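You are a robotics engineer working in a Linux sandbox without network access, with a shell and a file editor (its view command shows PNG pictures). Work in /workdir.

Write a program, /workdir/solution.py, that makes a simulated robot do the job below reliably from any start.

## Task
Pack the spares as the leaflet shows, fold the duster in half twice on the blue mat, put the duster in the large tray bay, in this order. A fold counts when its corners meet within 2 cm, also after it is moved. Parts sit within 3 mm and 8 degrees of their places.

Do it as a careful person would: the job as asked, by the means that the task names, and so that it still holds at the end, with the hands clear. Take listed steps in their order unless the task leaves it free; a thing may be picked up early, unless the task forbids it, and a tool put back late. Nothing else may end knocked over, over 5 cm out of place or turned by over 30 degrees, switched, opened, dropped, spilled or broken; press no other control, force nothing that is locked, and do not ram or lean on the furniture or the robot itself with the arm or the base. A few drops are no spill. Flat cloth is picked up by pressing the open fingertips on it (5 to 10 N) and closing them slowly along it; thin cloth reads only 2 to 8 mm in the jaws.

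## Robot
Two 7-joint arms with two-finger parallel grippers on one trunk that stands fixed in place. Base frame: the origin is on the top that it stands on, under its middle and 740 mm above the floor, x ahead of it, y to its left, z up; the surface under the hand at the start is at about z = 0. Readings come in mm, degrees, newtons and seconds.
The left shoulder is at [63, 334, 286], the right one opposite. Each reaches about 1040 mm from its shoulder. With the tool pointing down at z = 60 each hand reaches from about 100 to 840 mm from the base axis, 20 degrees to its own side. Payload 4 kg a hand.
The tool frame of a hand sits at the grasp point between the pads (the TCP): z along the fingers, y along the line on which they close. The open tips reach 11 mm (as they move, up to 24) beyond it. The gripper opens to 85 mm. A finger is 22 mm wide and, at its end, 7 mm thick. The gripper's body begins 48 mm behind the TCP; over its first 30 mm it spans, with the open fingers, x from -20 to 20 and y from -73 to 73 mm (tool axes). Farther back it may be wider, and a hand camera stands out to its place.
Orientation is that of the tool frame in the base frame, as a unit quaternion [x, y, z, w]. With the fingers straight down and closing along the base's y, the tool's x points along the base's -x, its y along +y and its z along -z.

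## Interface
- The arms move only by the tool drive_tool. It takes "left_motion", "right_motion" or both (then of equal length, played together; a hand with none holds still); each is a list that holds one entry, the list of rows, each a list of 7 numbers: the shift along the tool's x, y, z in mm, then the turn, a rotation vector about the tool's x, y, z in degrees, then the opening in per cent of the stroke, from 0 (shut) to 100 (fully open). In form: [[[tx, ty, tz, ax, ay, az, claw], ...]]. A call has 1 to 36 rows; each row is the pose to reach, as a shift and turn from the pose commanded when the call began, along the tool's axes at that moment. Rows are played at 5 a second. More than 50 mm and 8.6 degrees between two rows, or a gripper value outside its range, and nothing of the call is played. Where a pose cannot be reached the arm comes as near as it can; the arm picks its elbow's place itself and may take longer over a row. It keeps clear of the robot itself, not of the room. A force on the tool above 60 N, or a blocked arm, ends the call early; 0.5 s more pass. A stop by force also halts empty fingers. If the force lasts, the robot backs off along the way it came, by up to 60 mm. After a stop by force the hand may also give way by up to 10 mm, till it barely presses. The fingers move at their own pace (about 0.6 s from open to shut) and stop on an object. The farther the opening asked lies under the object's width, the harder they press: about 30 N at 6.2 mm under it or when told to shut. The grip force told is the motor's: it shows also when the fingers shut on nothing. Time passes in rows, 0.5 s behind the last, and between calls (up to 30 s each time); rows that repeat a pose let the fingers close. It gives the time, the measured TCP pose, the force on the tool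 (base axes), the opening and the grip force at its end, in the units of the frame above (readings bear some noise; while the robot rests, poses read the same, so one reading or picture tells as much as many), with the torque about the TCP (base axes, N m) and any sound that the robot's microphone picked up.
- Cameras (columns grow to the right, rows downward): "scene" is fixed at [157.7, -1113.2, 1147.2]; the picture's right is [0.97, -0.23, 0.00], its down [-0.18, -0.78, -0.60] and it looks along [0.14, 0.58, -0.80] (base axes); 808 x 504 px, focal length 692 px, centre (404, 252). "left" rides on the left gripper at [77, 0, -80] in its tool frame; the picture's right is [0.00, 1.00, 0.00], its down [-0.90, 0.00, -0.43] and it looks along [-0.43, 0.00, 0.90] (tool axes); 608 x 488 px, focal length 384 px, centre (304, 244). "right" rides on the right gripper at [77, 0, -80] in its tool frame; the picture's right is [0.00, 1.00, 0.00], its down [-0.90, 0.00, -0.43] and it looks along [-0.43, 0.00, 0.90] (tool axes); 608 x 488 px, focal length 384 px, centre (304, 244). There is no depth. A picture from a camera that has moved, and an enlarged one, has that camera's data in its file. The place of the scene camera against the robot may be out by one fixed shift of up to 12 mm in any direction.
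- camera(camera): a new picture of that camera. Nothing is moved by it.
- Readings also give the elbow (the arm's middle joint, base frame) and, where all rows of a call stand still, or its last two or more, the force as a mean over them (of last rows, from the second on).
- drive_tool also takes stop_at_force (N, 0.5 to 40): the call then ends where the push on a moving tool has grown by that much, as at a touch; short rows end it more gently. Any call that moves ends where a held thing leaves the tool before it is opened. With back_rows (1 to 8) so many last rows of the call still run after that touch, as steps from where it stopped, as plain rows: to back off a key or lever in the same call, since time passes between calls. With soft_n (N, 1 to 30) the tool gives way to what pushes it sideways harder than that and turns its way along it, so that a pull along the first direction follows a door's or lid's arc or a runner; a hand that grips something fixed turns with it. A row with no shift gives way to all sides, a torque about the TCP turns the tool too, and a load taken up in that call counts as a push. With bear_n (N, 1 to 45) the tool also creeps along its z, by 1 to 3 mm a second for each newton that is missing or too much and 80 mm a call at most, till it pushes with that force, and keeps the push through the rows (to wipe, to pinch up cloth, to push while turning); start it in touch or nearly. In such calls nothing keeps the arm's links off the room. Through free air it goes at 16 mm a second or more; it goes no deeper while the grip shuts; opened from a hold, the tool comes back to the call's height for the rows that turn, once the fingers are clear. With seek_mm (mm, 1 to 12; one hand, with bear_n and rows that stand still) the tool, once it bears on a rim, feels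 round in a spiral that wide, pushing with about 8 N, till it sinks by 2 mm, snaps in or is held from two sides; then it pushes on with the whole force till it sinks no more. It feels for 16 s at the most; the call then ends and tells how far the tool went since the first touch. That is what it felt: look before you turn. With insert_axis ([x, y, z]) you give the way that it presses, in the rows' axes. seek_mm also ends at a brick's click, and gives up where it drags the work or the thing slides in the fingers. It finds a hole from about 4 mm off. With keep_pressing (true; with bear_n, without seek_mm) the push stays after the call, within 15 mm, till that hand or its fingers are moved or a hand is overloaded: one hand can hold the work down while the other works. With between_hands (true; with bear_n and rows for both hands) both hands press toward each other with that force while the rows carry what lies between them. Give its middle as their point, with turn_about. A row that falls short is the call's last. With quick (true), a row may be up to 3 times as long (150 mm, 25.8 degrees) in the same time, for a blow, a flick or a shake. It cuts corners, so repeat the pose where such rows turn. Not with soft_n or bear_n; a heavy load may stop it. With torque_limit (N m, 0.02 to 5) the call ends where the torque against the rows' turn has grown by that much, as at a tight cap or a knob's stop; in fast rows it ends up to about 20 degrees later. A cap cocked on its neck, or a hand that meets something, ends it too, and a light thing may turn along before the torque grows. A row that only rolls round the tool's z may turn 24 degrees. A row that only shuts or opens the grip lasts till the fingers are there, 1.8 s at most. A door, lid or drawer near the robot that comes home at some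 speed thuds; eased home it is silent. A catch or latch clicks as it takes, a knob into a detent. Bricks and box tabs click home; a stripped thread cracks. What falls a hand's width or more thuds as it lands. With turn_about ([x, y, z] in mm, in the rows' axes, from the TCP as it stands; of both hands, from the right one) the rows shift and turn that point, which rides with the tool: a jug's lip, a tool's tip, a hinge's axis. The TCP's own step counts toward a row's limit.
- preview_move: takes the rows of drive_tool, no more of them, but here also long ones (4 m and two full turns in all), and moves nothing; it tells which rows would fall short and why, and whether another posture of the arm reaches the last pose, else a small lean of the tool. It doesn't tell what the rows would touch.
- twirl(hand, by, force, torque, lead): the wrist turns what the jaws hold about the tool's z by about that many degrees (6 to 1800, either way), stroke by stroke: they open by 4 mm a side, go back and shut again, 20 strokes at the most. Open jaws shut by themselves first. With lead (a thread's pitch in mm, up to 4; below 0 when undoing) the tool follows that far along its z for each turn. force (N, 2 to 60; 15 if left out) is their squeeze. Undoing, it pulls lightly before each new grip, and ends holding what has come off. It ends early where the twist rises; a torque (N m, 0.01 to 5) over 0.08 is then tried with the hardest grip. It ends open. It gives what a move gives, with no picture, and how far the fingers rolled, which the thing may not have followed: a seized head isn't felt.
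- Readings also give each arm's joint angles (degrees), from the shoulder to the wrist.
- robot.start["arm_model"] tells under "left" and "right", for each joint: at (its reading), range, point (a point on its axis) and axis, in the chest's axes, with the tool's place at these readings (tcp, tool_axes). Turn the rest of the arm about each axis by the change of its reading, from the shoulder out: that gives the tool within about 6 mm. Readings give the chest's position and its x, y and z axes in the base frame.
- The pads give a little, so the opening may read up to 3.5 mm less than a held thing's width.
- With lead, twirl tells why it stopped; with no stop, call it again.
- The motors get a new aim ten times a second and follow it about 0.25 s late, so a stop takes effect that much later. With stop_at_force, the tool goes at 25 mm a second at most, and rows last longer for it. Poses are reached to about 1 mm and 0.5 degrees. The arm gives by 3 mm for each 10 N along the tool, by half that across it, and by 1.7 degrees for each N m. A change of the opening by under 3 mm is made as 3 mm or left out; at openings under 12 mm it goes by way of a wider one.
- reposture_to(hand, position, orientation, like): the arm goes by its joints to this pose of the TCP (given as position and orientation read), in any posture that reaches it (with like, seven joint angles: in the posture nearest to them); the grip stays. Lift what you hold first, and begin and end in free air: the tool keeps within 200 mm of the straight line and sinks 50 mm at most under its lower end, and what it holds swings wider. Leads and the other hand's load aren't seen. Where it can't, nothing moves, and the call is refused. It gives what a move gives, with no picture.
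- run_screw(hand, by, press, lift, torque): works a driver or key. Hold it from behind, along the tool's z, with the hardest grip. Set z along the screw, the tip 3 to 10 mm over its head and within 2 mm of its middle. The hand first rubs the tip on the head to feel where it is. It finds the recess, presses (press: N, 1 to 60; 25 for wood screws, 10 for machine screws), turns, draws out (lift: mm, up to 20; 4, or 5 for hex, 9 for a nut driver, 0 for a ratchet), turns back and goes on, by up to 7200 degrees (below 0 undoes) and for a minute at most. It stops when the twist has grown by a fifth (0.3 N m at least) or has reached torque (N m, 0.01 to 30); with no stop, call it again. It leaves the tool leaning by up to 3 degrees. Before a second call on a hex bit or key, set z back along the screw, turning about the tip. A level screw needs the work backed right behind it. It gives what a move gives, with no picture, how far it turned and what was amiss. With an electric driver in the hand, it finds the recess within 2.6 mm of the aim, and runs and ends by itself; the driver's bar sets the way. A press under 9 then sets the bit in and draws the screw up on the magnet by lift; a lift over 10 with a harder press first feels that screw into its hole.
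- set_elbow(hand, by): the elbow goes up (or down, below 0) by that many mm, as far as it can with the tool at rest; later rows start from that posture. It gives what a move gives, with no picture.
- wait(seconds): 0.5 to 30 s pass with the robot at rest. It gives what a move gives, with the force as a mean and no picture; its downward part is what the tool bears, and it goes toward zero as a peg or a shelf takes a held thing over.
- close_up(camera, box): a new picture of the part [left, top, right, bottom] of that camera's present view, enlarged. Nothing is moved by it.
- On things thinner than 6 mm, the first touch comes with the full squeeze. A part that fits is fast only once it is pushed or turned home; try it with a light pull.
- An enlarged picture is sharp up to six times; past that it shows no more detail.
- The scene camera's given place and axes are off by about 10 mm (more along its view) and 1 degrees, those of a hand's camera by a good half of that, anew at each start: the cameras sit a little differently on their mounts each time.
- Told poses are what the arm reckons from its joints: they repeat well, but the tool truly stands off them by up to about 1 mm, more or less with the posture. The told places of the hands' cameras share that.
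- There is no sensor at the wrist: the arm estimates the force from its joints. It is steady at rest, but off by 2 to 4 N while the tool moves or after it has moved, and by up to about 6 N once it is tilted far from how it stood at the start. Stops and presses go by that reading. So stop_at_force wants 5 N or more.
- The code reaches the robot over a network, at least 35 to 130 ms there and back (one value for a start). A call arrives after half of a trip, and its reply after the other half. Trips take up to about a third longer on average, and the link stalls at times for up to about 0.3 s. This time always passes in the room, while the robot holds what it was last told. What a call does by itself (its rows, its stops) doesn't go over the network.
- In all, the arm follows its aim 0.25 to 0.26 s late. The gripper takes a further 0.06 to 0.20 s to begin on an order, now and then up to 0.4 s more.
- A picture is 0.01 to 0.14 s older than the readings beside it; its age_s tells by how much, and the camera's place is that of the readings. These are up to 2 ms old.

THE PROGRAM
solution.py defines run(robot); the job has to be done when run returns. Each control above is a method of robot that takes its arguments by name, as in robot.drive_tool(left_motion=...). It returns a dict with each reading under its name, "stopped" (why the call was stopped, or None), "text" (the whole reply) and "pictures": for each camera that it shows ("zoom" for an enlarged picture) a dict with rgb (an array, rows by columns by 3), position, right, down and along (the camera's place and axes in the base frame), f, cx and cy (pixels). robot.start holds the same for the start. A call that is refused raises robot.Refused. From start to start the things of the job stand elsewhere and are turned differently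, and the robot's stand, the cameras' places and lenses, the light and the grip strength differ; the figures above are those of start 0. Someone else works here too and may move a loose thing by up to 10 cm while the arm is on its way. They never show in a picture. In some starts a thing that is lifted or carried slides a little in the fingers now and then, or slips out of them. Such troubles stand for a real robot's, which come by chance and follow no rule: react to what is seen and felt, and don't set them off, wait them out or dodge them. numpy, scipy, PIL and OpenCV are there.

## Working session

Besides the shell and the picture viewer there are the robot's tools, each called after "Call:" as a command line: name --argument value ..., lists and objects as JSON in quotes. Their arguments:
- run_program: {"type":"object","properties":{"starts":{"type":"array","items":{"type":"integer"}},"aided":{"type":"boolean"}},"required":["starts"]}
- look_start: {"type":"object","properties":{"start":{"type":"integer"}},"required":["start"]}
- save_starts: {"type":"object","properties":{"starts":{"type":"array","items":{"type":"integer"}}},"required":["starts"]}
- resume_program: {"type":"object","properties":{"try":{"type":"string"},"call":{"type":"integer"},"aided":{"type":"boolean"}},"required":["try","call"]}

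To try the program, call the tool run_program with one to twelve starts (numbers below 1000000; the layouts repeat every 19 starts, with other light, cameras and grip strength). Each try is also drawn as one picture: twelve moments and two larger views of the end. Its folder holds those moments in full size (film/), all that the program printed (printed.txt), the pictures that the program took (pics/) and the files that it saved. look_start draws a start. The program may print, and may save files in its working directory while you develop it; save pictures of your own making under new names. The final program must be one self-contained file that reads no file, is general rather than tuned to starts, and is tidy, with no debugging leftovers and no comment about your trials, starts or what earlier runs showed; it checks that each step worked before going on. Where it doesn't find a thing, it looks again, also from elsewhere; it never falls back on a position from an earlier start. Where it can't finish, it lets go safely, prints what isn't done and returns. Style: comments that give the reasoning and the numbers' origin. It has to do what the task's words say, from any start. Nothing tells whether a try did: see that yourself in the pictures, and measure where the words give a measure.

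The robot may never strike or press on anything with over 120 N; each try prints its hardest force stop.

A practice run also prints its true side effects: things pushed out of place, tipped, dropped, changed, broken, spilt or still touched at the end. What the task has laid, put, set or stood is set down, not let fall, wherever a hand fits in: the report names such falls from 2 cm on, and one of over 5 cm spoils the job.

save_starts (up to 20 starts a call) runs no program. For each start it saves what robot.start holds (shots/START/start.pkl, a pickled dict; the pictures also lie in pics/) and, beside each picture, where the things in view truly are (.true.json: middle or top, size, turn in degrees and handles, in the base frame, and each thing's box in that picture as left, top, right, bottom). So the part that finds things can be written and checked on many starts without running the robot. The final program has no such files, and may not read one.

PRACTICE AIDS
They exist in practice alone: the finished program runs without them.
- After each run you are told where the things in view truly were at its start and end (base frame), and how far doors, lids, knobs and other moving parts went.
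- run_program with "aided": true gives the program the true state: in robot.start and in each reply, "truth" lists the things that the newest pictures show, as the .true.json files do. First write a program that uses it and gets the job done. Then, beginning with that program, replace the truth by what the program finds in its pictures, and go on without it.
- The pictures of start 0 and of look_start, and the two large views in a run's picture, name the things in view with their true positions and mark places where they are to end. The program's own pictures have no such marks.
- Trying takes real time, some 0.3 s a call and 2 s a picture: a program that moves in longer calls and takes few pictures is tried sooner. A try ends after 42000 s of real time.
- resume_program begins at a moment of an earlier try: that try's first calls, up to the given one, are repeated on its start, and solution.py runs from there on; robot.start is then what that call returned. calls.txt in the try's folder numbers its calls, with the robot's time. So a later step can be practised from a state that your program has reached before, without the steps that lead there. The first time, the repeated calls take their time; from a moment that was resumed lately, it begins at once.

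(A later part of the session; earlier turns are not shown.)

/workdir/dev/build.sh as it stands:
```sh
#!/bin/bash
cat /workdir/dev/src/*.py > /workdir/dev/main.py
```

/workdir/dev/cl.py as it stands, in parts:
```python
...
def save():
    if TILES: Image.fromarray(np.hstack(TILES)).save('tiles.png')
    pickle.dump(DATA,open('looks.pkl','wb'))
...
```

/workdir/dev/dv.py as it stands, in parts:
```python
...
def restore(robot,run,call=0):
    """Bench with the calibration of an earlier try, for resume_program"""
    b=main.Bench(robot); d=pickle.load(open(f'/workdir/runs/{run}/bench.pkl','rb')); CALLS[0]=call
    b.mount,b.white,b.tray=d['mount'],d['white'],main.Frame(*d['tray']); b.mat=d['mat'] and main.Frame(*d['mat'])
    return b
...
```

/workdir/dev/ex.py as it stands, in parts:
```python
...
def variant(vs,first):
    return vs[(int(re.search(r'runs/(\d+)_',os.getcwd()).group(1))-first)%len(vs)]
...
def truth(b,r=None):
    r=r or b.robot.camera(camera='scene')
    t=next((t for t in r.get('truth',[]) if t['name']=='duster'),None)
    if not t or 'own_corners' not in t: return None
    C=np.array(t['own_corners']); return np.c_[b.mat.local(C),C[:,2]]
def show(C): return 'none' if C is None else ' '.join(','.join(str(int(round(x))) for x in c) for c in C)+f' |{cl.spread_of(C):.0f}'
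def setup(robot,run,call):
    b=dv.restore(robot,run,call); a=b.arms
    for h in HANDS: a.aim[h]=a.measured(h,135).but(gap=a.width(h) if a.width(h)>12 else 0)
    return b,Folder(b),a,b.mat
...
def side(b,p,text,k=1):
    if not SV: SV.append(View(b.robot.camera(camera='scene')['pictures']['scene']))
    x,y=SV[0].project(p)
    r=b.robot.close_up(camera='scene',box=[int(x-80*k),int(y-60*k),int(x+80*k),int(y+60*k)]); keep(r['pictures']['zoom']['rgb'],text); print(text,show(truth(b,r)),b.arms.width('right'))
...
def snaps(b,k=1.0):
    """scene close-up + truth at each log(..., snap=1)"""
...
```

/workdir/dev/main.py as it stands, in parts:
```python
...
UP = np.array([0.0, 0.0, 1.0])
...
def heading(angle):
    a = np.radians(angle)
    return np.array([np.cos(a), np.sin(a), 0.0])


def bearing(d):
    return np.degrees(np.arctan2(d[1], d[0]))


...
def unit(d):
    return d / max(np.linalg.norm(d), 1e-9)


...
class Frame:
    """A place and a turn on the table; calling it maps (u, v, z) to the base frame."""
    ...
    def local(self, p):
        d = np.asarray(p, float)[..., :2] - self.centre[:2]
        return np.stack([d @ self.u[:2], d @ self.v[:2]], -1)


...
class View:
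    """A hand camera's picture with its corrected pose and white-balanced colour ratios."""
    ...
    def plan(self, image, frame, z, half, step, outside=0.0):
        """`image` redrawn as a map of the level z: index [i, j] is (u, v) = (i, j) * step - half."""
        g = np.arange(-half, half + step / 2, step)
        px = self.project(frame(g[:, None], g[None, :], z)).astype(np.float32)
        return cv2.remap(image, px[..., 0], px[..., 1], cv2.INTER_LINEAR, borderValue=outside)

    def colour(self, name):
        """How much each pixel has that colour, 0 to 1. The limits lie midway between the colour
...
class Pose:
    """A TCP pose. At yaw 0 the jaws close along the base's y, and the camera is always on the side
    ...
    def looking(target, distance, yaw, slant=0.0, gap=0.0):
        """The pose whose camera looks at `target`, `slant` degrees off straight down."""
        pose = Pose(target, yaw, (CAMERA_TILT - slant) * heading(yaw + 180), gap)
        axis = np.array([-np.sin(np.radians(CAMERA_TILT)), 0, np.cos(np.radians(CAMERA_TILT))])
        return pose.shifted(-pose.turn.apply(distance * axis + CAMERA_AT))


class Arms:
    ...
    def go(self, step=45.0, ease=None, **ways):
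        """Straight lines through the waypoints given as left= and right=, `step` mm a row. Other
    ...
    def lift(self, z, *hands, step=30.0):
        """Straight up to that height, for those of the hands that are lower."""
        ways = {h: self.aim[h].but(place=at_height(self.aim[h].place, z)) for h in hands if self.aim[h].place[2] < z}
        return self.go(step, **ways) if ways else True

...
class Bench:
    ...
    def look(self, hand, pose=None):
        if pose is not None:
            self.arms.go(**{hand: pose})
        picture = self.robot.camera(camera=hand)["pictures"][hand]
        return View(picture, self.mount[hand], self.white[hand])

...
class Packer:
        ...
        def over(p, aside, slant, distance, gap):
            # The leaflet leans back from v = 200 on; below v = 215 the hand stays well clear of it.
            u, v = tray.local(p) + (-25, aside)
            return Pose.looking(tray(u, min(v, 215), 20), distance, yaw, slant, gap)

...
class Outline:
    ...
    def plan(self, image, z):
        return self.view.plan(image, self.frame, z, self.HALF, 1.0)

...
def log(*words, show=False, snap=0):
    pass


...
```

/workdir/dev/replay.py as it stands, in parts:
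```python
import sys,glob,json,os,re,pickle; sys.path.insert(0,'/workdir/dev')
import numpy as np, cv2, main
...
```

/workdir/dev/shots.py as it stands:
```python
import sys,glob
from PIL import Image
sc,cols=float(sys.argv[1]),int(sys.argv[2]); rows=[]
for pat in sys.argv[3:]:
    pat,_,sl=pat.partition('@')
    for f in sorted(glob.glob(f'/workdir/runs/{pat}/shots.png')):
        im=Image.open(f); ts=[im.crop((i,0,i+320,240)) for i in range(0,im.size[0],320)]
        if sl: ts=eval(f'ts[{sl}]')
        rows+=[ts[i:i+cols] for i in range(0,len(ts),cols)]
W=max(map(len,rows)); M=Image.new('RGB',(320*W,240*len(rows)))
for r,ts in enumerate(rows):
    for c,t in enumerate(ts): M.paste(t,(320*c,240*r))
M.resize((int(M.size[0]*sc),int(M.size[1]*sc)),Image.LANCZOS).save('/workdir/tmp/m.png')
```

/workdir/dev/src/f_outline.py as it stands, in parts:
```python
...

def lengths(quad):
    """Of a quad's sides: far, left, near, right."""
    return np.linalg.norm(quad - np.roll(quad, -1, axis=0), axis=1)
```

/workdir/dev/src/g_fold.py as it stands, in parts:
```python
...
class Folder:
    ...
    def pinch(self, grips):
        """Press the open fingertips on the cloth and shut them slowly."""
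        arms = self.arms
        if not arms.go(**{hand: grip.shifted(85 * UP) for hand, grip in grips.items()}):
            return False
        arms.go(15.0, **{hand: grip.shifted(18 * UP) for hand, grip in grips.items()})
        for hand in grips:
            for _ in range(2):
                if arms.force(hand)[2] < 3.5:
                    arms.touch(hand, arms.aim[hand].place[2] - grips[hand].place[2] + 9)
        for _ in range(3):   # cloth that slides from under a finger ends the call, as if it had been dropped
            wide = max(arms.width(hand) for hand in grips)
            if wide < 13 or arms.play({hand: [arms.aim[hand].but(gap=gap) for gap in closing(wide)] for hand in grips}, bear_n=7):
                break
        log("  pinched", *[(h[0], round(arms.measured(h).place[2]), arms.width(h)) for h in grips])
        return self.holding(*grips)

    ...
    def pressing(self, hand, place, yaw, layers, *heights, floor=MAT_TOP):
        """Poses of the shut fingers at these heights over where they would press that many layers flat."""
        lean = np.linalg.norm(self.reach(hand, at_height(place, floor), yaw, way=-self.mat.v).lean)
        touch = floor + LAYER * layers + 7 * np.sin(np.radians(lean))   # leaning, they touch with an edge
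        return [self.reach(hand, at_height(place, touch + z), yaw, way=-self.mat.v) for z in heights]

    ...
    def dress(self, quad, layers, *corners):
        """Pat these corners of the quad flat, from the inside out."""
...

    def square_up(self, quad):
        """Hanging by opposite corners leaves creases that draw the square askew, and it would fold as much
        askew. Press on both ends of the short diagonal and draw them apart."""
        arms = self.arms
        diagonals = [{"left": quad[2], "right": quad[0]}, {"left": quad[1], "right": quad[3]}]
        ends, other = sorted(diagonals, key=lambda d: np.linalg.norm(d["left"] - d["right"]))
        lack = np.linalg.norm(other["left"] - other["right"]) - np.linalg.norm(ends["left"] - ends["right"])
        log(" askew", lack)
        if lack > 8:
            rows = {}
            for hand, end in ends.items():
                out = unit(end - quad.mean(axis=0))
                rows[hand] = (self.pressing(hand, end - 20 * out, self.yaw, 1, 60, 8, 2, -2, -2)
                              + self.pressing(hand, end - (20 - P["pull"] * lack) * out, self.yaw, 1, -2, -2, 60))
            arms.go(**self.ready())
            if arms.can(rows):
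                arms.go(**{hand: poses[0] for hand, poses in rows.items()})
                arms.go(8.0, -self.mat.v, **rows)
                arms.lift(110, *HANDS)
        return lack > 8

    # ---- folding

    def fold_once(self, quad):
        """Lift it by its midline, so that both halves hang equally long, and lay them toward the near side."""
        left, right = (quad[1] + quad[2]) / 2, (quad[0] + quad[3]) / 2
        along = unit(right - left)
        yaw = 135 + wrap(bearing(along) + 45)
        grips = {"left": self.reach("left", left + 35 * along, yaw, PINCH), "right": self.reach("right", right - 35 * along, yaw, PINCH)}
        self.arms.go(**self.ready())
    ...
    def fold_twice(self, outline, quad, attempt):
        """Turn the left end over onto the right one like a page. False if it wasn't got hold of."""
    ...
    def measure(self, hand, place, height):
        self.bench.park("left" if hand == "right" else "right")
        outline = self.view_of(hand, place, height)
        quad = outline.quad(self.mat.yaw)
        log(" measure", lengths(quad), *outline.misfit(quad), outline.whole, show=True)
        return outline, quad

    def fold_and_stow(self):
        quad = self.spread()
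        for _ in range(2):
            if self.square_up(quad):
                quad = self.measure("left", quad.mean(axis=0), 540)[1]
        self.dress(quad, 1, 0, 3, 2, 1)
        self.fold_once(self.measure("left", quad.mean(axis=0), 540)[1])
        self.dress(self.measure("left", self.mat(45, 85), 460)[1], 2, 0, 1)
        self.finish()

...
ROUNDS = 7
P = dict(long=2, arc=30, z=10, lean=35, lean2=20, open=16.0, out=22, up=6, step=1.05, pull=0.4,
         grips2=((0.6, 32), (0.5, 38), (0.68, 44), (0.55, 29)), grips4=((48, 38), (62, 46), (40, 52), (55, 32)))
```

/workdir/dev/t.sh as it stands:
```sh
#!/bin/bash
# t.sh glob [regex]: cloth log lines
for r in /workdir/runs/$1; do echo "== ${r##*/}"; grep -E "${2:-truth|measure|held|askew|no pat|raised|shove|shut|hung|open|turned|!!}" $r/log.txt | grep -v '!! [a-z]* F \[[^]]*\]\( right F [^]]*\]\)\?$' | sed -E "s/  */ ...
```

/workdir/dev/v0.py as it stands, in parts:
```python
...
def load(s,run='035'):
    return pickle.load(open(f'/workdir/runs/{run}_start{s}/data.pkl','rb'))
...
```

View /workdir/tmp/m.png

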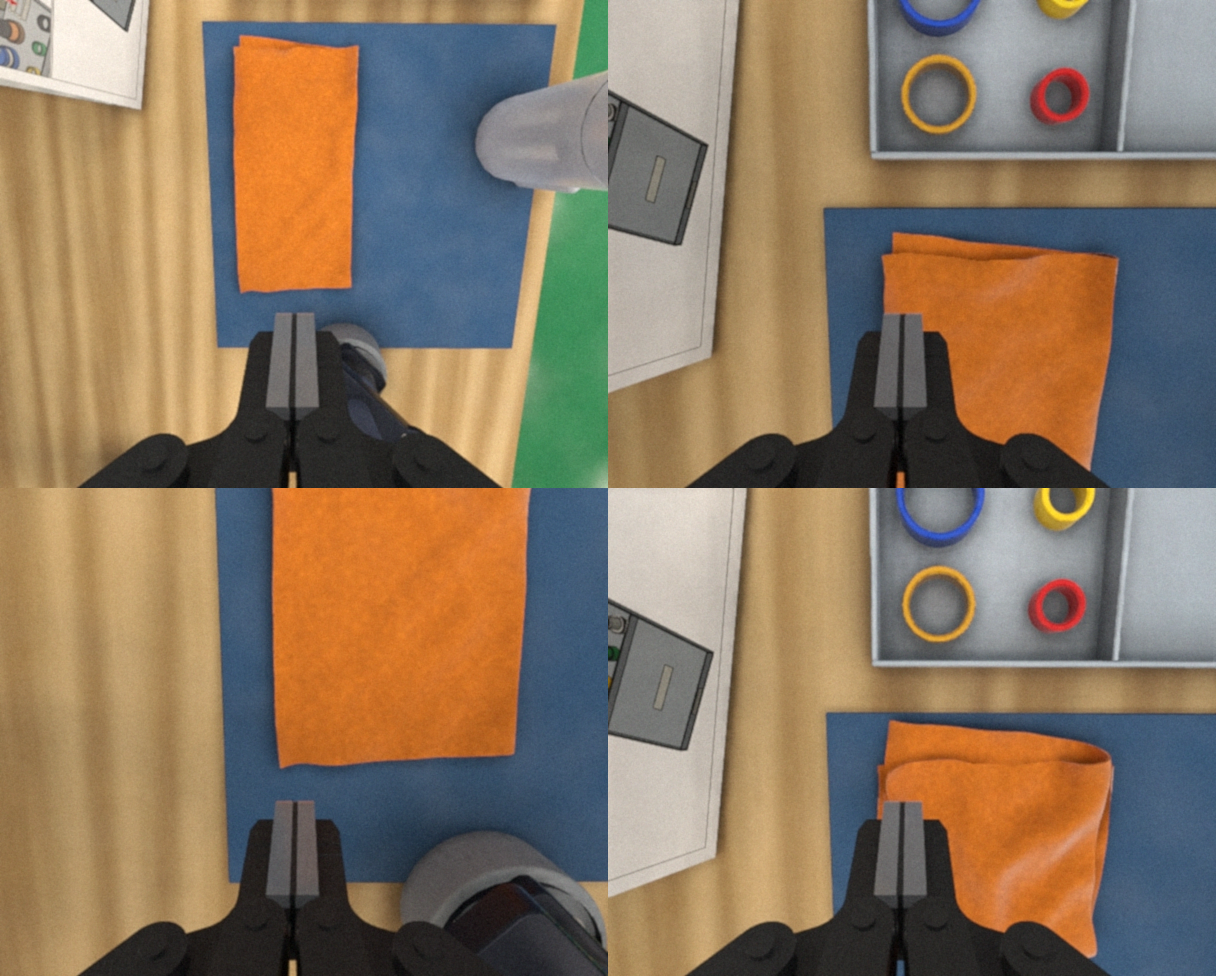

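```bash
cd /workdir; cat dev/replay.py; cat > tmp/e1.py <<'E'
import sys,json,pickle; sys.path.insert(0,'/workdir/dev')
import numpy as np,cv2,main; from main import *
from PIL import Image
def view(run,name):
    d=pickle.load(open(f'runs/{run}/bench.pkl','rb')); p=json.load(open(f'runs/{run}/pics/{name}.json')); p['rgb']=np.array(Image.open(f'runs/{run}/pics/{name}.png').convert('RGB'))
    h='left' if 'right' not in name else 'right'
    return View(p,d['mount'][h],d['white'][h]),Frame(*d['mat'])
ims=[]
for run,name,c in (('082_start4','277_left',(160,140)),('082_start4','278_zoom',(160,140)),('082_start4','273_left',(160,140)),('082_start4','283_left',(-100,140)),('083_start4','303_left',(160,140))):
    v,mat=view(run,name); f=Frame(mat(*c),mat.yaw)
    r=v.plan(v.light+v.rg/2,f,7,60,.5); m=np.float32(cv2.erode(np.uint8(v.plan(v.colour('orange'),f,7,60,.5)>.5),np.ones((7,7),np.uint8)))
    bl=lambda s: cv2.GaussianBlur(r*m,(0,0),s)/(cv2.GaussianBlur(m,(0,0),s)+1e-6)
    d=(bl(5)-bl(1))*m
    ims.append(np.vstack([np.clip(v.plan(v.rgb,f,7,60,.5),0,255),np.repeat(np.clip(d*1500+40,0,255)[...,None],3,2)]))
    print(d.max(),d[m>0].std())
Image.fromarray(np.hstack(ims).astype(np.uint8)).save('tmp/m.png')
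E
python3 tmp/e1.py
```

```text
import sys,glob,json,os,re,pickle; sys.path.insert(0,'/workdir/dev')
import numpy as np, cv2, main
from main import *
from PIL import Image
np.set_printoptions(precision=1,suppress=True,linewidth=170)
def pic(f):
    d=json.load(open(f[:-4]+'.json')); d=d.get('camera',d) if isinstance(d.get('camera'),dict) else d
    d['rgb']=np.array(Image.open(f).convert('RGB')); return d
class Run:
    def __init__(s,name):
        s.dir='/workdir/runs/'+name; s.files=sorted(glob.glob(s.dir+'/pics/*.png'),key=lambda f:int(os.path.basename(f).split('_')[0]))
        s.files=[f for f in s.files if '/000_' not in f]
        b=s.b=Bench.__new__(Bench); b.mount={h:np.zeros(6) for h in HANDS}; b.white={h:np.ones(3) for h in HANDS}
        if os.path.exists(s.dir+'/bench.pkl'):
            d=pickle.load(open(s.dir+'/bench.pkl','rb')); b.mount,b.white=d['mount'],d['white']; b.tray=Frame(*d['tray']); b.mat=d.get('mat') and Frame(*d['mat'])
        else:
            it=iter(s.files); b.look=lambda hand,pose=None: View(pic(next(it)),b.mount[hand],b.white[hand]); b.park=lambda h:None
            b.get_bearings()
        s.nums=[int(l.split()[0]) for l in open(s.dir+'/calls.txt') if 'camera' in l or 'close_up' in l][-len(s.files):]
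    def view(s,n):
        f=s.files[s.nums.index(n)]; h='left' if 'left' in f[-9:] else 'right'
        return View(pic(f),s.b.mount[h],s.b.white[h])
def sheet(ims,cols,out='/workdir/tmp/m.png',size=None):
    ims=[np.clip(i,0,255).astype(np.uint8) for i in ims]; ims=[np.dstack([i]*3) if i.ndim==2 else i for i in ims]
    size=size or ims[0].shape[1::-1]; ims=[cv2.resize(i,size,interpolation=cv2.INTER_AREA) for i in ims]
    while len(ims)%cols: ims.append(0*ims[0])
    Image.fromarray(np.vstack([np.hstack(ims[i:i+cols]) for i in range(0,len(ims),cols)])).save(out)
0.19181728 0.027507938
0.14049959 0.023095112
0.11251068 0.011960498
0.051016808 0.011957618
0.19459343 0.028540663
```

View /workdir/tmp/m.png

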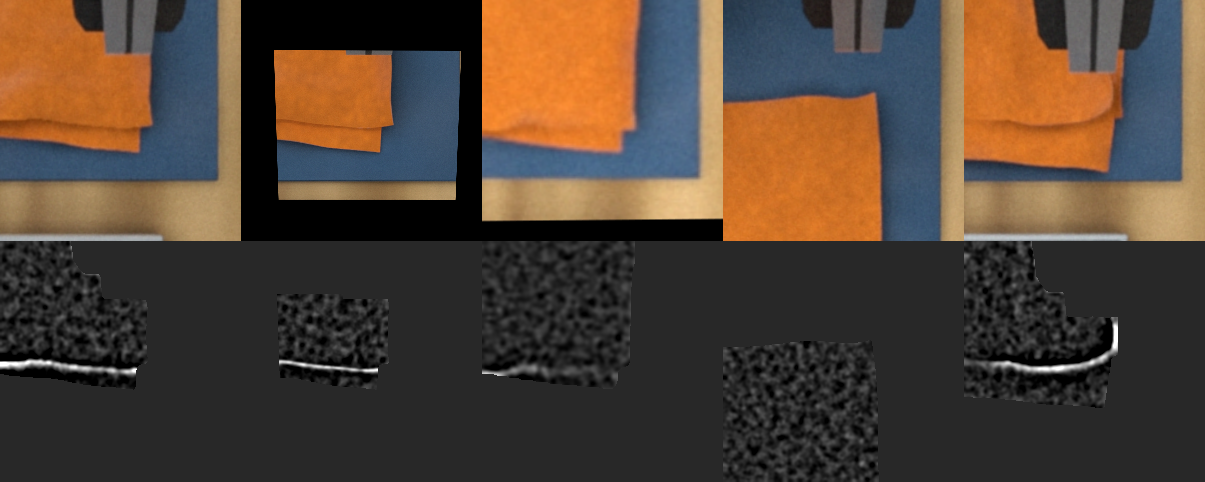

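```bash
cd /workdir; python3 - <<'E'
import re
p='dev/src/f_outline.py'; s=open(p).read()
s=s.replace('''def lengths(quad):''','''def layers_at(view, frame):
    """Of a stack that fills the quarter u, v < 0 of `frame`: the corner of its top layer, and the corner
    that bounds all layers, each as (u, v). The edge of a layer shows on the next one as a thin dark line."""
    half, step = 70, 0.5
    cover = np.uint8(view.plan(view.colour("orange"), frame, frame.centre[2] + 7, half, step) > 0.5)
    inner = np.float32(cv2.erode(cover, np.ones((7, 7), np.uint8)))
    light = view.plan(view.light + view.rg / 2, frame, frame.centre[2] + 7, half, step) * inner
    wide, fine = (cv2.GaussianBlur(light, (0, 0), s) / (cv2.GaussianBlur(inner, (0, 0), s) + 1e-6) for s in (5, 1))
    marks, _ = ndimage.label((wide - fine) * inner > 0.035, np.ones((3, 3)))   # three times the grain
    spans = np.array([0] + [np.hypot(a.stop - a.start, b.stop - b.start) * step for a, b in ndimage.find_objects(marks)])
    free = (cover > 0) & (spans[marks] < 14)
    # Rays from well inside end where the top layer does.
    ways, reach = np.array([heading(a)[:2] for a in np.arange(0, 91)]), np.arange(0, 100, step)
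    cells = (-48 + ways[:, None] * reach[:, None] + half) / step
    ends = ndimage.median_filter(reach[ndimage.map_coordinates(free, cells.T, order=0).argmin(axis=0)], 5)
    rim = -48 + ways * ends[:, None]
    cloth = np.argwhere(cover) * step - half
    near = cloth[cloth.min(axis=1) > cloth[cloth.sum(axis=1).argmax()].min() - 22]
    return rim[rim.sum(axis=1).argmax()], np.percentile(near, 99.7, axis=0)


def lengths(quad):''')
open(p,'w').write(s)
p='dev/src/g_fold.py'; s=open(p).read()
a=s.index('    def square_up'); b=s.index('    # ---- folding')
s=s[:a]+'''    def corner(self, hand, quad, k, floor=0.0):
        """A close look at the far right (0) or far left (1) corner of a stack. Gives the top layer's corner, and
        the way from there to the corner that bounds all layers."""
        frame = Frame(quad[k], bearing(quad[0] - quad[1]) + 90 * k)
        view = self.bench.look(hand, Pose.looking(frame(-25, -25, floor) if k else frame(-15, -10, floor), 230, self.yaw + 90 - 45 * k, 15))
        top, bound = (frame(*p) for p in layers_at(view, frame))
        log("  corner", k, self.mat.local(top), self.mat.local(bound), snap=view)
        return top, bound - top

    def draw(self, top, inward, way, layers):
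        """Move the top layer by a finger on its corner. The others stay, as the mat holds better than cloth on cloth."""
        start = top + 13 * inward
        rows = (self.pressing("left", start, self.yaw, layers, 60, 8, 2, -1, -1)
                + self.pressing("left", start + way / P["slip"], self.yaw, layers, -1, -1, 22))
        self.arms.go(left=rows[0])
        self.arms.go(8.0, -self.mat.v, left=rows[1:])
        self.arms.lift(110, "left")

    def even_up(self, quad):
        """Creases can draw the cloth askew, so that the top layer lands off to one side. Draw it over. It
        is to end 4 mm to the right: as the inner layer of the second fold it will gain about twice that."""
        along = unit(quad[0] - quad[1])
        out = np.cross(UP, along)
        for _ in range(3):
            (left, left_lack), (right, right_lack) = self.corner("left", quad, 1), self.corner("left", quad, 0)
            shift = (left_lack + right_lack) @ along + 4
            log(" shift", shift, left_lack @ out, right_lack @ out, snap=1)
            if shift > 4 or right_lack @ out > 7:
                self.draw(right, -along - out, max(shift, 0) * along + (right_lack @ out) * out, 2)
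            elif shift < -6 or left_lack @ out > 7:
                self.draw(left, along - out, min(shift, 0) * along + (left_lack @ out) * out, 2)
            else:
                break

'''+s[b:]
s=s.replace('''        for _ in range(2):
            if self.square_up(quad):
                quad = self.measure("left", quad.mean(axis=0), 540)[1]
''','')
s=s.replace('''        self.dress(self.measure("left", self.mat(45, 85), 460)[1], 2, 0, 1)
''','''        quad = self.measure("left", self.mat(45, 85), 460)[1]
        self.dress(quad, 2, 0, 1)
        self.even_up(quad)
''')
s=s.replace('step=1.05, pull=0.4','step=0.85, slip=0.85')
open(p,'w').write(s)
E
bash dev/build.sh
cat > solution.py <<'E'
import sys; sys.path.insert(0,'/workdir/dev')
from ex import *
def run(robot):
    r,call=variant([('080_start4',228),('081_start6',194),('074_start0',112),('075_start4',198)],84)
    b,F,a,mat=setup(robot,r,call); dv.QUIET=True; snaps(b)
    o,q=F.measure('left',mat(45,85),460)
    F.even_up(q)
    print(show(truth(b)))
E
```

```text
(no output)
```

Call:
resume_program --try "080_start4" --call 228 --aided true

```text
start 4: the program ran to its end; ended at 557 s after 9 calls; force stops 0; side effects: none; picture: runs/084_start4/film.png
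truly, at the start (base frame, mm): spares tray middle [354.0, -403.0, 12.0], turned -45.0 degrees; red wire nozzle middle [575.0, -557.0, 23.0], turned -39.0 degrees; yellow wire nozzle middle [421.0, -592.0, 23.0], turned -28.0 degrees; green wire nozzle middle [384.0, -618.0, 23.0], turned -31.0 degrees; spare sensor middle [600.0, -439.0, 23.0], turned -41.0 degrees; oil dropper middle [596.0, -509.0, 37.0], turned -61.0 degrees; grease pot middle [436.0, -653.0, 16.0], turned -18.0 degrees; test wire spool middle [504.0, -490.0, 17.0], turned -46.0 degrees; fuse pack middle [447.0, -523.0, 16.0], turned -40.0 degrees; duster middle [148.0, -157.0, 23.0], its own corners [[51.0, -182.0, 16.0], [137.0, -205.0, 5.0], [158.0, -205.0, 18.0], [185.0, -83.0, 4.0]], 24% lying open; blue mat top [124.0, -166.0, 3.0], turned -45.0 degrees; large tray bay top [309.0, -448.0, 4.0], turned -45.0 degrees; leaflet middle [580.0, -166.0, 133.0], turned -54.0 degrees
truly, at the end (base frame, mm): spares tray middle [354.0, -403.0, 12.0], turned -45.0 degrees; red wire nozzle middle [575.0, -557.0, 23.0], turned -39.0 degrees; yellow wire nozzle middle [421.0, -592.0, 23.0], turned -28.0 degrees; green wire nozzle middle [384.0, -618.0, 23.0], turned -31.0 degrees; spare sensor middle [600.0, -439.0, 23.0], turned -41.0 degrees; oil dropper middle [596.0, -509.0, 37.0], turned -61.0 degrees; grease pot middle [436.0, -653.0, 16.0], turned -18.0 degrees; test wire spool middle [504.0, -490.0, 17.0], turned -46.0 degrees; fuse pack middle [447.0, -523.0, 16.0], turned -40.0 degrees; duster middle [211.0, -122.0, 7.0], its own corners [[354.0, -185.0, 4.0], [349.0, -171.0, 9.0], [155.0, 23.0, 11.0], [162.0, 17.0, 4.0]], 50% lying open; blue mat top [124.0, -166.0, 3.0], turned -45.0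 degrees; large tray bay top [309.0, -448.0, 4.0], turned -45.0 degrees; leaflet middle [580.0, -166.0, 133.0], turned -54.0 degrees
173,150,4 160,156,9 -114,156,11 -105,157,4 |288
```

Call:
resume_program --try "081_start6" --call 194 --aided true

```text
start 6: the program ran to its end; ended at 472 s after 17 calls; force stops 0; side effects: none; picture: runs/085_start6/film.png
truly, at the start (base frame, mm): spares tray middle [389.0, -438.0, 12.0], turned -45.0 degrees; red wire nozzle middle [615.0, -474.0, 23.0], turned -31.0 degrees; yellow wire nozzle middle [413.0, -666.0, 23.0], turned -77.0 degrees; green wire nozzle middle [561.0, -465.0, 23.0], turned -75.0 degrees; spare sensor middle [615.0, -416.0, 23.0], turned -34.0 degrees; oil dropper middle [577.0, -654.0, 37.0], turned -20.0 degrees; grease pot middle [475.0, -701.0, 16.0], turned -46.0 degrees; test wire spool middle [552.0, -525.0, 17.0], turned -35.0 degrees; fuse pack middle [452.0, -638.0, 16.0], turned -69.0 degrees; duster middle [184.0, -192.0, 23.0], its own corners [[86.0, -217.0, 16.0], [173.0, -241.0, 5.0], [193.0, -240.0, 18.0], [220.0, -118.0, 4.0]], 24% lying open; blue mat top [159.0, -201.0, 3.0], turned -45.0 degrees; large tray bay top [344.0, -483.0, 4.0], turned -45.0 degrees; leaflet middle [606.0, -135.0, 133.0], turned -55.0 degrees
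truly, at the end (base frame, mm): spares tray middle [389.0, -438.0, 12.0], turned -45.0 degrees; red wire nozzle middle [615.0, -474.0, 23.0], turned -31.0 degrees; yellow wire nozzle middle [413.0, -666.0, 23.0], turned -77.0 degrees; green wire nozzle middle [561.0, -465.0, 23.0], turned -75.0 degrees; spare sensor middle [615.0, -416.0, 23.0], turned -34.0 degrees; oil dropper middle [577.0, -654.0, 37.0], turned -20.0 degrees; grease pot middle [475.0, -701.0, 16.0], turned -46.0 degrees; test wire spool middle [552.0, -525.0, 17.0], turned -35.0 degrees; fuse pack middle [452.0, -638.0, 16.0], turned -69.0 degrees; duster middle [248.0, -161.0, 6.0], its own corners [[204.0, -20.0, 5.0], [196.0, -24.0, 4.0], [386.0, -214.0, 4.0], [392.0, -214.0, 13.0]], 49% lying open; blue mat top [159.0, -201.0, 3.0], turned -45.0 degrees; large tray bay top [344.0, -483.0, 4.0], turned -45.0 degrees; leaflet middle [606.0, -135.0, 133.0], turned -55.0 degrees
-95,161,5 -98,152,4 171,152,4 175,156,13 |273
```

```bash
cd /workdir; bash dev/t.sh '08[45]*' 'truth|corner|shift|!!'; python3 dev/shots.py 0.75 5 '08[45]*'
```

```text
== 084_start4
[230] truth 173,150,4 160,156,9 -114,156,11 -105,157,4 |288 0.5
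[232] corner 1 [-110 155] [-111 157] 
[234] corner 0 [174 150] [175 154] 
[236] shift 3.14 1.43 4.02 173,150,4 160,156,9 -114,156,11 -105,157,4 |288
== 085_start6
[196] truth -111,142,4 -97,151,5 171,152,4 157,158,12 |282 0.5
[198] corner 1 [-111 141] [-112 149] 
[200] corner 0 [157 155] [170 156] 
[202] shift 16 8.31 1.11 -111,142,4 -97,151,5 171,152,4 157,158,12 |282
[207] corner 1 [-97 158] [-102 160] 
[209] corner 0 [172 154] [173 155] 
[210] shift -0.03 1.67 0.5 -95,161,5 -98,152,4 171,152,4 175,156,13 |273
```

```bash
cd /workdir; ls runs/084*/pics runs/085*/pics; cat > tmp/e1.py <<'E'
import sys,json,pickle,glob; sys.path.insert(0,'/workdir/dev')
import numpy as np,cv2,main; from main import *
from PIL import Image
def view(f):
    run=f.split('/')[1]
    d=pickle.load(open(f'runs/{run}/bench.pkl','rb')); p=json.load(open(f[:-4]+'.json')); p['rgb']=np.array(Image.open(f).convert('RGB'))
    h='left' if 'right' not in f else 'right'
    return View(p,d['mount'][h],d['white'][h]),Frame(*d['mat'])
ims=[]
for run,i,c in (('084',1,(-100,140)),('084',2,(160,140)),('085',1,(-100,140)),('085',2,(160,140)),('085',4,(160,140))):
    v,mat=view(sorted(glob.glob(f'runs/{run}*/pics/*left.png'))[i]); f=Frame(mat(*c),mat.yaw)
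    r=v.plan(v.light+v.rg/2,f,7,60,.5); m=np.float32(cv2.erode(np.uint8(v.plan(v.colour('orange'),f,7,60,.5)>.5),np.ones((7,7),np.uint8)))
    bl=lambda s: cv2.GaussianBlur(r*m,(0,0),s)/(cv2.GaussianBlur(m,(0,0),s)+1e-6)
    d=(bl(5)-bl(1))*m
    ims.append(np.vstack([np.clip(v.plan(v.rgb,f,7,60,.5),0,255),np.repeat(np.clip(d*1500+40,0,255)[...,None],3,2)]))
    print(d.max(),d[m>0].std(),mat.local(v.place))
Image.fromarray(np.hstack(ims).astype(np.uint8)).save('tmp/m.png')
E
python3 tmp/e1.py
```

```text
runs/084_start4/pics:
274_left.json
274_left.png
276_left.json
276_left.png
278_left.json
278_left.png
280_left.json
280_left.png
281_scene.json
281_scene.png
282_zoom.json
282_zoom.png
283_scene.json
283_scene.png

runs/085_start6/pics:
235_left.json
235_left.png
237_left.json
237_left.png
239_left.json
239_left.png
241_left.json
241_left.png
242_scene.json
242_scene.png
243_zoom.json
243_zoom.png
248_left.json
248_left.png
250_left.json
250_left.png
251_zoom.json
251_zoom.png
252_scene.json
252_scene.png
0.05137539 0.008259373 [50.15904445 81.71853906]
0.024306297 0.011083001 [-40.26210493 177.32060489]
0.08251238 0.008880358 [37.59211954 82.80269663]
0.0 nan [-51.59731247 164.07743978]
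0.0 nan [-52.52299806 164.90789921]
numpy/_core/_methods.py:222: RuntimeWarning: Degrees of freedom <= 0 for slice
  ret = _var(a, axis=axis, dtype=dtype, out=out, ddof=ddof,
numpy/_core/_methods.py:180: RuntimeWarning: invalid value encountered in divide
  arrmean = um.true_divide(arrmean, div, out=arrmean,
numpy/_core/_methods.py:214: RuntimeWarning: invalid value encountered in divide
  ret = ret.dtype.type(ret / rcount)
```

View /workdir/tmp/m.png

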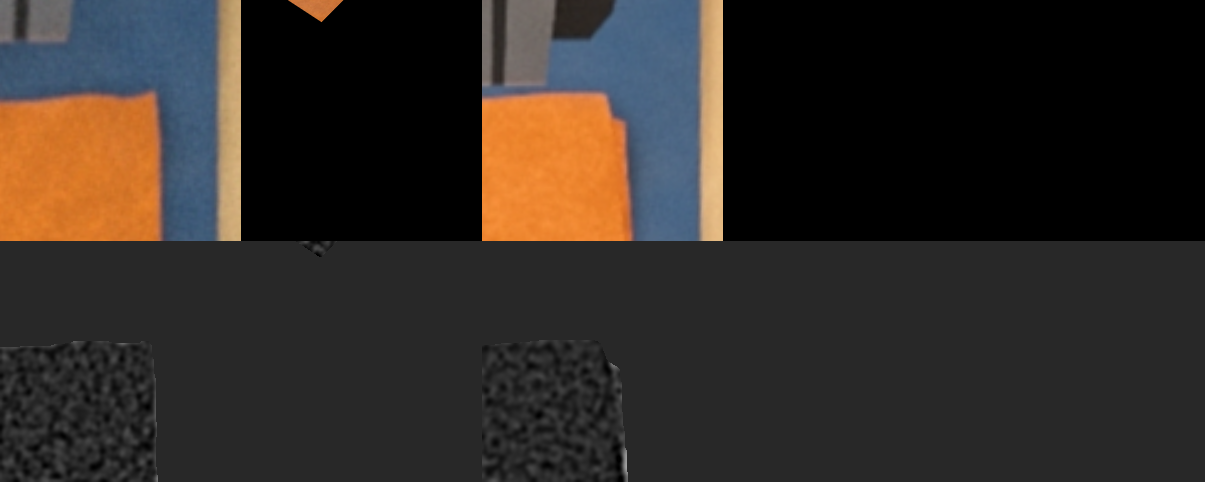

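```bash
cd /workdir; sed -i "s/'084',1,/'084',2,/; s/('084',2,(160/('084',3,(160/; s/'085',2,/'085',3,/; s/'085',1,/'085',2,/; s/'085',4,/'085',5,/" tmp/e1.py; python3 tmp/e1.py 2>/dev/null
```

```text
0.16824913 0.01264375 [-40.26210493 177.32060489]
0.32906723 0.025184792 [168.20186103 209.61546738]
0.13901329 0.016400883 [-51.59731247 164.07743978]
0.10079861 0.01582285 [155.97689799 199.10125527]
0.09720373 0.011776624 [155.2266063  198.75725176]
```

View /workdir/tmp/m.png

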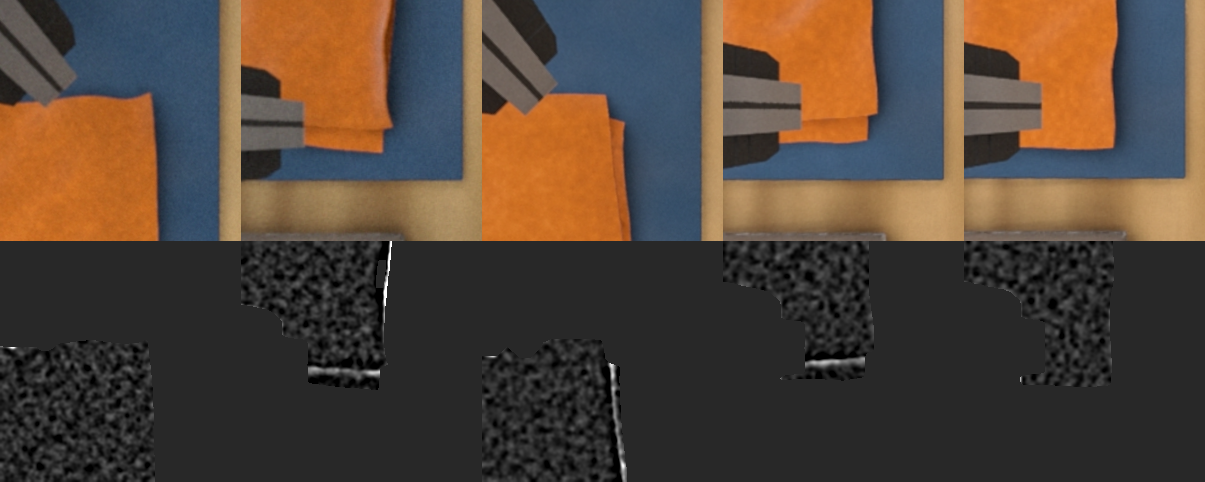

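```bash
cd /workdir; cat > tmp/e2.py <<'E'
exec(open('tmp/e1.py').read().split('ims=[]')[0])
v,mat=view(sorted(glob.glob('runs/084*/pics/*left.png'))[3])
for c,a in (((170,152),0),((165,155),2),((172,154),-2),((160,156),0)):
    f=Frame(mat(*c),mat.yaw+a); print([mat.local(f(*p)).round() for p in layers_at(v,f)])
E
python3 tmp/e2.py; cat runs/084*/log.txt
```

```text
[array([174., 151.]), array([176., 154.])]
[array([175., 151.]), array([175., 155.])]
[array([175., 150.]), array([176., 154.])]
[array([175., 150.]), array([175., 154.])]
[230]  truth 173,150,4 160,156,9 -114,156,11 -105,157,4 |288 0.5
[230]  measure [291.  137.3 267.  134.8] [9.9 5.2 0.5 0.3] 7.68 True
[232]   corner 1 [-110.1  155.9] [-111.9  157.3] 
[234]   corner 0 [174.5 150. ] [175.6 154. ] 
[236]  shift 3.14 1.43 4.02 173,150,4 160,156,9 -114,156,11 -105,157,4 |288
```

```bash
cd /workdir; cat > tmp/e2.py <<'E'
exec(open('tmp/e1.py').read().split('ims=[]')[0])
view_,mat=view(sorted(glob.glob('runs/084*/pics/*left.png'))[3]); view=view_
frame=Frame(mat(170,152),mat.yaw)
import inspect,textwrap
src=inspect.getsource(layers_at); body=textwrap.dedent(src[src.index('    half, step'):src.index('    return')])
exec(body)
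print(np.sort(spans)[-5:],ends[30:60])
d=(wide-fine)*inner
print((d[118:130,100:140:2]*100).round().astype(int))
E
python3 tmp/e2.py
```

```text
[ 3.35410197  9.48683298 10.0623059  16.37833935 41.24621195] [48.  49.  62.5 63.5 64.5 65.5 66.  67.5 68.5 69.5 69.5 69.5 69.5 68.
 67.  66.5 65.  64.  64.  64.  65.  65.  65.  64.  62.5 61.  60.5 59.
 58.5 57. ]
[[-2 -3 -3 -3 -1 -1 -2 -3 -1  1  1 -1 -3 -3 -1  1  1  0 -1 -1]
 [-4 -4 -4 -3 -1 -1 -3 -4 -2  1  0 -2 -3 -3 -1  0  0 -1 -2 -2]
 [-5 -5 -4 -4 -2 -1 -3 -4 -3  0  0 -2 -3 -2 -2 -1 -1 -2 -3 -2]
 [-5 -5 -5 -4 -2 -1 -3 -4 -4  0 -1 -2 -3 -2 -2 -2 -2 -3 -3 -2]
 [-4 -4 -5 -3 -1 -1 -2 -4 -4 -1 -1 -2 -2 -2 -3 -3 -2 -3 -3 -2]
 [-4 -4 -4 -3 -1  0 -2 -4 -3 -1 -1 -2 -2 -2 -3 -3 -3 -3 -3 -1]
 [-4 -4 -4 -2  0  0 -1 -3 -3 -1 -1 -2 -2 -3 -3 -3 -3 -3 -1  0]
 [-3 -3 -3 -2  0  1  0 -2 -2 -2 -1 -2 -2 -3 -3 -3 -3 -2 -1  0]
 [-1 -1 -2 -1  0  1  0 -1 -3 -2 -1 -1 -2 -3 -3 -3 -3 -1  0  0]
 [ 1  1  1  0  1  2  0 -1 -3 -2 -1 -1 -1 -2 -2 -3 -2  0  0  0]
 [ 4  4  3  2  2  2  1 -1 -1  0  1  1  1  0  0  0  1  3  0  0]
 [ 5  6  5  3  3  3  2  0  1  2  4  4  5  4  4  4  5  7  0  0]]
```

```bash
cd /workdir; python3 - <<'E'
p='dev/src/f_outline.py'; s=open(p).read()
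s=s.replace('''    marks, _ = ndimage.label((wide - fine) * inner > 0.035, np.ones((3, 3)))   # three times the grain
''','''    # Averaged along either hem, the line has no gaps where the layers touch, and the grain is down to 0.005.
    lines = np.max([ndimage.gaussian_filter((wide - fine) * inner, blur) for blur in ((9, 0), (0, 9))], axis=0)
    marks, _ = ndimage.label(lines > 0.019, np.ones((3, 3)))
''').replace('spans[marks] < 14','spans[marks] < 18')
open(p,'w').write(s)
p='dev/src/g_fold.py'; s=open(p).read()
s=s.replace('''Pose.looking(frame(-25, -25, floor) if k else frame(-15, -10, floor), 230, self.yaw + 90 - 45 * k, 15))''','''Pose.looking(frame(-50, -20, floor) if k else frame(-38, -38, floor), 230, self.yaw + 45 + 45 * k, 19))''')
open(p,'w').write(s)
E
bash dev/build.sh; cat > tmp/e2.py <<'E'
exec(open('tmp/e1.py').read().split('ims=[]')[0])
for run,i,c,a in (('084',3,(170,152),0),('084',2,(-110,155),90),('085',2,(-110,150),90),('085',3,(170,152),0),('085',5,(170,152),0),('082',2,(170,152),0),('083',2,(170,152),0)):
    v,mat=view(sorted(glob.glob(f'runs/{run}*/pics/*left.png'))[i])
    f=Frame(mat(*c),mat.yaw+a); print([mat.local(f(*p)).round() for p in layers_at(v,f)])
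E
python3 tmp/e2.py
cat > solution.py <<'E'
import sys; sys.path.insert(0,'/workdir/dev')
from ex import *
def run(robot):
    r,call=variant([('080_start4',228),('074_start0',112),('075_start4',198)],86)
    b,F,a,mat=setup(robot,r,call); dv.QUIET=True; snaps(b)
    o,q=F.measure('left',mat(45,85),460)
    F.even_up(q)
    print('call',dv.CALLS[0])
    any(F.fold_twice(*F.measure("left", mat(45, 85), 460), k) for k in range(4))
    o,q=F.measure('left',mat(100,85),330); F.corner('left',q,0)
    print(show(truth(b)))
E
```

```text
[array([164., 154.]), array([176., 154.])]
[array([-110.,  155.]), array([-112.,  157.])]
[array([-111.,  142.]), array([-112.,  150.])]
[array([157., 156.]), array([171., 156.])]
[array([172., 154.]), array([174., 155.])]
[array([163., 154.]), array([175., 155.])]
[array([156., 152.]), array([185., 158.])]
```

Call:
resume_program --try "080_start4" --call 228 --aided true

```text
start 4: the program ran to its end; ended at 633 s after 43 calls; force stops 0; side effects: none; picture: runs/086_start4/film.png
truly, at the start (base frame, mm): spares tray middle [354.0, -403.0, 12.0], turned -45.0 degrees; red wire nozzle middle [575.0, -557.0, 23.0], turned -39.0 degrees; yellow wire nozzle middle [421.0, -592.0, 23.0], turned -28.0 degrees; green wire nozzle middle [384.0, -618.0, 23.0], turned -31.0 degrees; spare sensor middle [600.0, -439.0, 23.0], turned -41.0 degrees; oil dropper middle [596.0, -509.0, 37.0], turned -61.0 degrees; grease pot middle [436.0, -653.0, 16.0], turned -18.0 degrees; test wire spool middle [504.0, -490.0, 17.0], turned -46.0 degrees; fuse pack middle [447.0, -523.0, 16.0], turned -40.0 degrees; duster middle [148.0, -157.0, 23.0], its own corners [[51.0, -182.0, 16.0], [137.0, -205.0, 5.0], [158.0,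 -205.0, 18.0], [185.0, -83.0, 4.0]], 24% lying open; blue mat top [124.0, -166.0, 3.0], turned -45.0 degrees; large tray bay top [309.0, -448.0, 4.0], turned -45.0 degrees; leaflet middle [580.0, -166.0, 133.0], turned -54.0 degrees
truly, at the end (base frame, mm): spares tray middle [354.0, -403.0, 12.0], turned -45.0 degrees; red wire nozzle middle [575.0, -557.0, 23.0], turned -39.0 degrees; yellow wire nozzle middle [421.0, -592.0, 23.0], turned -28.0 degrees; green wire nozzle middle [384.0, -618.0, 23.0], turned -31.0 degrees; spare sensor middle [600.0, -439.0, 23.0], turned -41.0 degrees; oil dropper middle [596.0, -509.0, 37.0], turned -61.0 degrees; grease pot middle [436.0, -653.0, 16.0], turned -18.0 degrees; test wire spool middle [504.0, -490.0, 17.0], turned -46.0 degrees; fuse pack middle [447.0, -523.0, 16.0], turned -40.0 degrees; duster middle [278.0, -196.0, 9.0], its own corners [[354.0, -185.0, 4.0], [358.0, -186.0, 4.0], [382.0, -214.0, 15.0], [362.0, -221.0, 20.0]], 29% lying open; blue mat top [124.0, -166.0, 3.0], turned -45.0 degrees; large tray bay top [309.0, -448.0, 4.0], turned -45.0 degrees; leaflet middle [580.0, -166.0, 133.0], turned -54.0 degrees
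call 244
173,150,4 177,152,4 214,149,15 204,130,20 |42
```

Call:
resume_program --try "074_start0" --call 112 --aided true

```text
start 0: the program ran to its end; ended at 335 s after 42 calls; force stops 0; side effects: none; picture: runs/087_start0/film.png
truly, at the start (base frame, mm): spares tray middle [389.0, -438.0, 12.0], turned -45.0 degrees; red wire nozzle middle [608.0, -462.0, 23.0], turned -26.0 degrees; yellow wire nozzle middle [434.0, -600.0, 23.0], turned -18.0 degrees; green wire nozzle middle [576.0, -572.0, 23.0], turned -57.0 degrees; spare sensor middle [660.0, -409.0, 23.0], turned -68.0 degrees; oil dropper middle [600.0, -630.0, 37.0], turned -82.0 degrees; grease pot middle [521.0, -691.0, 16.0], turned -14.0 degrees; test wire spool middle [541.0, -516.0, 17.0], turned -57.0 degrees; fuse pack middle [497.0, -552.0, 16.0], turned -34.0 degrees; duster middle [184.0, -192.0, 23.0], its own corners [[86.0, -217.0, 16.0], [173.0, -241.0, 5.0], [193.0, -240.0, 18.0], [220.0, -118.0, 4.0]], 24% lying open; blue mat top [159.0, -202.0, 3.0], turned -45.0 degrees; large tray bay top [344.0, -483.0, 4.0], turned -45.0 degrees; leaflet middle [567.0, -94.0, 133.0], turned -63.0 degrees
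truly, at the end (base frame, mm): spares tray middle [389.0, -438.0, 12.0], turned -45.0 degrees; red wire nozzle middle [608.0, -462.0, 23.0], turned -26.0 degrees; yellow wire nozzle middle [434.0, -600.0, 23.0], turned -18.0 degrees; green wire nozzle middle [576.0, -572.0, 23.0], turned -57.0 degrees; spare sensor middle [660.0, -409.0, 23.0], turned -68.0 degrees; oil dropper middle [600.0, -630.0, 37.0], turned -82.0 degrees; grease pot middle [521.0, -691.0, 16.0], turned -14.0 degrees; test wire spool middle [541.0, -516.0, 17.0], turned -57.0 degrees; fuse pack middle [497.0, -552.0, 16.0], turned -34.0 degrees; duster middle [305.0, -217.0, 9.0], its own corners [[384.0, -227.0, 4.0], [385.0, -220.0, 8.0], [403.0, -216.0, 7.0], [386.0, -229.0, 13.0]], 26% lying open; blue mat top [159.0, -202.0, 3.0], turned -45.0 degrees; large tray bay top [344.0, -483.0, 4.0], turned -45.0 degrees; leaflet middle [567.0, -94.0, 133.0], turned -63.0 degrees
call 128
177,142,4 173,148,8 183,164,7 180,142,13 |22
```

Call:
resume_program --try "075_start4" --call 198 --aided true

```text
start 4: the program ran to its end; ended at 565 s after 44 calls; force stops 0; side effects: none; picture: runs/088_start4/film.png
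truly, at the start (base frame, mm): spares tray middle [354.0, -403.0, 12.0], turned -45.0 degrees; red wire nozzle middle [575.0, -557.0, 23.0], turned -39.0 degrees; yellow wire nozzle middle [421.0, -592.0, 23.0], turned -28.0 degrees; green wire nozzle middle [384.0, -618.0, 23.0], turned -31.0 degrees; spare sensor middle [600.0, -439.0, 23.0], turned -41.0 degrees; oil dropper middle [596.0, -509.0, 37.0], turned -61.0 degrees; grease pot middle [436.0, -653.0, 16.0], turned -18.0 degrees; test wire spool middle [504.0, -490.0, 17.0], turned -46.0 degrees; fuse pack middle [447.0, -523.0, 16.0], turned -40.0 degrees; duster middle [148.0, -157.0, 23.0], its own corners [[51.0, -182.0, 16.0], [137.0, -205.0, 5.0], [158.0, -205.0, 18.0], [185.0, -83.0, 4.0]], 24% lying open; blue mat top [124.0, -166.0, 3.0], turned -45.0 degrees; large tray bay top [309.0, -448.0, 4.0], turned -45.0 degrees; leaflet middle [580.0, -166.0, 133.0], turned -54.0 degrees
truly, at the end (base frame, mm): spares tray middle [354.0, -403.0, 12.0], turned -45.0 degrees; red wire nozzle middle [575.0, -557.0, 23.0], turned -39.0 degrees; yellow wire nozzle middle [421.0, -592.0, 23.0], turned -28.0 degrees; green wire nozzle middle [384.0, -618.0, 23.0], turned -31.0 degrees; spare sensor middle [600.0, -439.0, 23.0], turned -41.0 degrees; oil dropper middle [596.0, -509.0, 37.0], turned -61.0 degrees; grease pot middle [436.0, -653.0, 16.0], turned -18.0 degrees; test wire spool middle [504.0, -490.0, 17.0], turned -46.0 degrees; fuse pack middle [447.0, -523.0, 16.0], turned -40.0 degrees; duster middle [268.0, -187.0, 10.0], its own corners [[352.0, -197.0, 4.0], [363.0, -191.0, 4.0], [368.0, -201.0, 5.0], [330.0, -200.0, 22.0]], 27% lying open; blue mat top [124.0, -166.0, 3.0], turned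 -45.0 degrees; large tray bay top [309.0, -448.0, 4.0], turned -45.0 degrees; leaflet middle [580.0, -166.0, 133.0], turned -54.0 degrees
call 214
180,140,4 184,152,4 195,149,5 167,122,22 |42
```

```bash
cd /workdir; bash dev/t.sh '08[678]*' 'truth|corner|shift|shove|raised|held|turned|!!'; python3 dev/shots.py 0.7 6 '08[678]*@-6:'
```

```text
== 086_start4
[230] truth 173,150,4 160,156,9 -114,156,11 -105,157,4 |288 0.5
[232] corner 1 [-110 155] [-110 157] 
[234] corner 0 [163 154] [175 154] 
[236] shift 15 1.43 0.18 173,150,4 160,156,9 -114,156,11 -105,157,4 |288
[241] corner 1 [-92 174] [-100 175] 
[243] corner 0 [179 151] [181 152] 
[244] shift -2.52 0.38 0.4 173,150,4 178,153,10 -97,176,10 -105,157,4 |283
[246] truth 173,150,4 178,153,10 -97,176,10 -105,157,4 |283 0.5
[252] shoved 32 0.76 6.1
[254] raised 5.3 0 
[256] held 4.9 173,150,4 176,153,9 179,143,36 139,126,24 |48
[259] turned 173,150,4 176,153,4 213,147,19 203,129,22 |42
[268] truth 173,150,4 177,152,4 214,149,15 204,130,20 |42 0.29
[270] corner 0 [206 131] [216 150] 
== 087_start0
[114] truth 177,142,5 163,150,11 -101,157,6 -99,155,4 |278 0.5
[116] corner 1 [-98 156] [-101 158] 
[118] corner 0 [162 157] [176 159] 
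[120] shift 14 1.95 1.98 177,142,5 163,150,11 -101,157,6 -99,155,4 |278
[125] corner 1 [-84 174] [-99 175] 
[127] corner 0 [175 157] [187 158] 
[128] shift 0.49 1.03 1.15 177,142,4 178,149,12 -85,178,4 -99,155,4 |277
[130] truth 177,142,4 178,149,12 -85,178,4 -99,155,4 |277 0.52
[136] shoved 32 0.86 2.8
[138] raised 2.8 0 
[140] held 2.8 177,142,4 175,150,11 180,162,19 153,121,33 |51
[143] turned 177,142,4 175,150,11 182,163,13 177,134,24 |31
[151] truth 177,142,4 173,148,8 183,164,7 180,142,13 |22 0.26
[153] corner 0 [177 140] [186 162] 
== 088_start4
[200] truth 180,140,4 167,154,8 -108,159,12 -94,157,4 |289 0.5
[202] corner 1 [-103 157] [-104 159] 
[204] corner 0 [169 151] [183 151] 
[206] shift 17 2.51 0.22 180,140,4 167,154,8 -108,159,12 -94,157,4 |289
[211] corner 1 [-85 179] [-89 179] 
[213] corner 0 [186 150] [188 149] 
[214] shift 1.29 0.55 -0.82 180,140,4 185,151,8 -89,180,8 -95,156,4 |279
[216] truth 180,140,4 185,151,8 -89,180,8 -95,156,4 |279 0.51
[223] shoved 32 0.56 8
[225] raised 5.3 0 
[227] held 4.9 180,140,4 185,151,7 189,142,31 151,127,21 |44
[230] turned 180,140,4 185,151,4 196,146,8 171,126,27 |37
[239] truth 180,140,4 184,152,4 195,149,5 167,122,22 |42 0.27
[241] corner 0 [171 127] [198 149] 
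```

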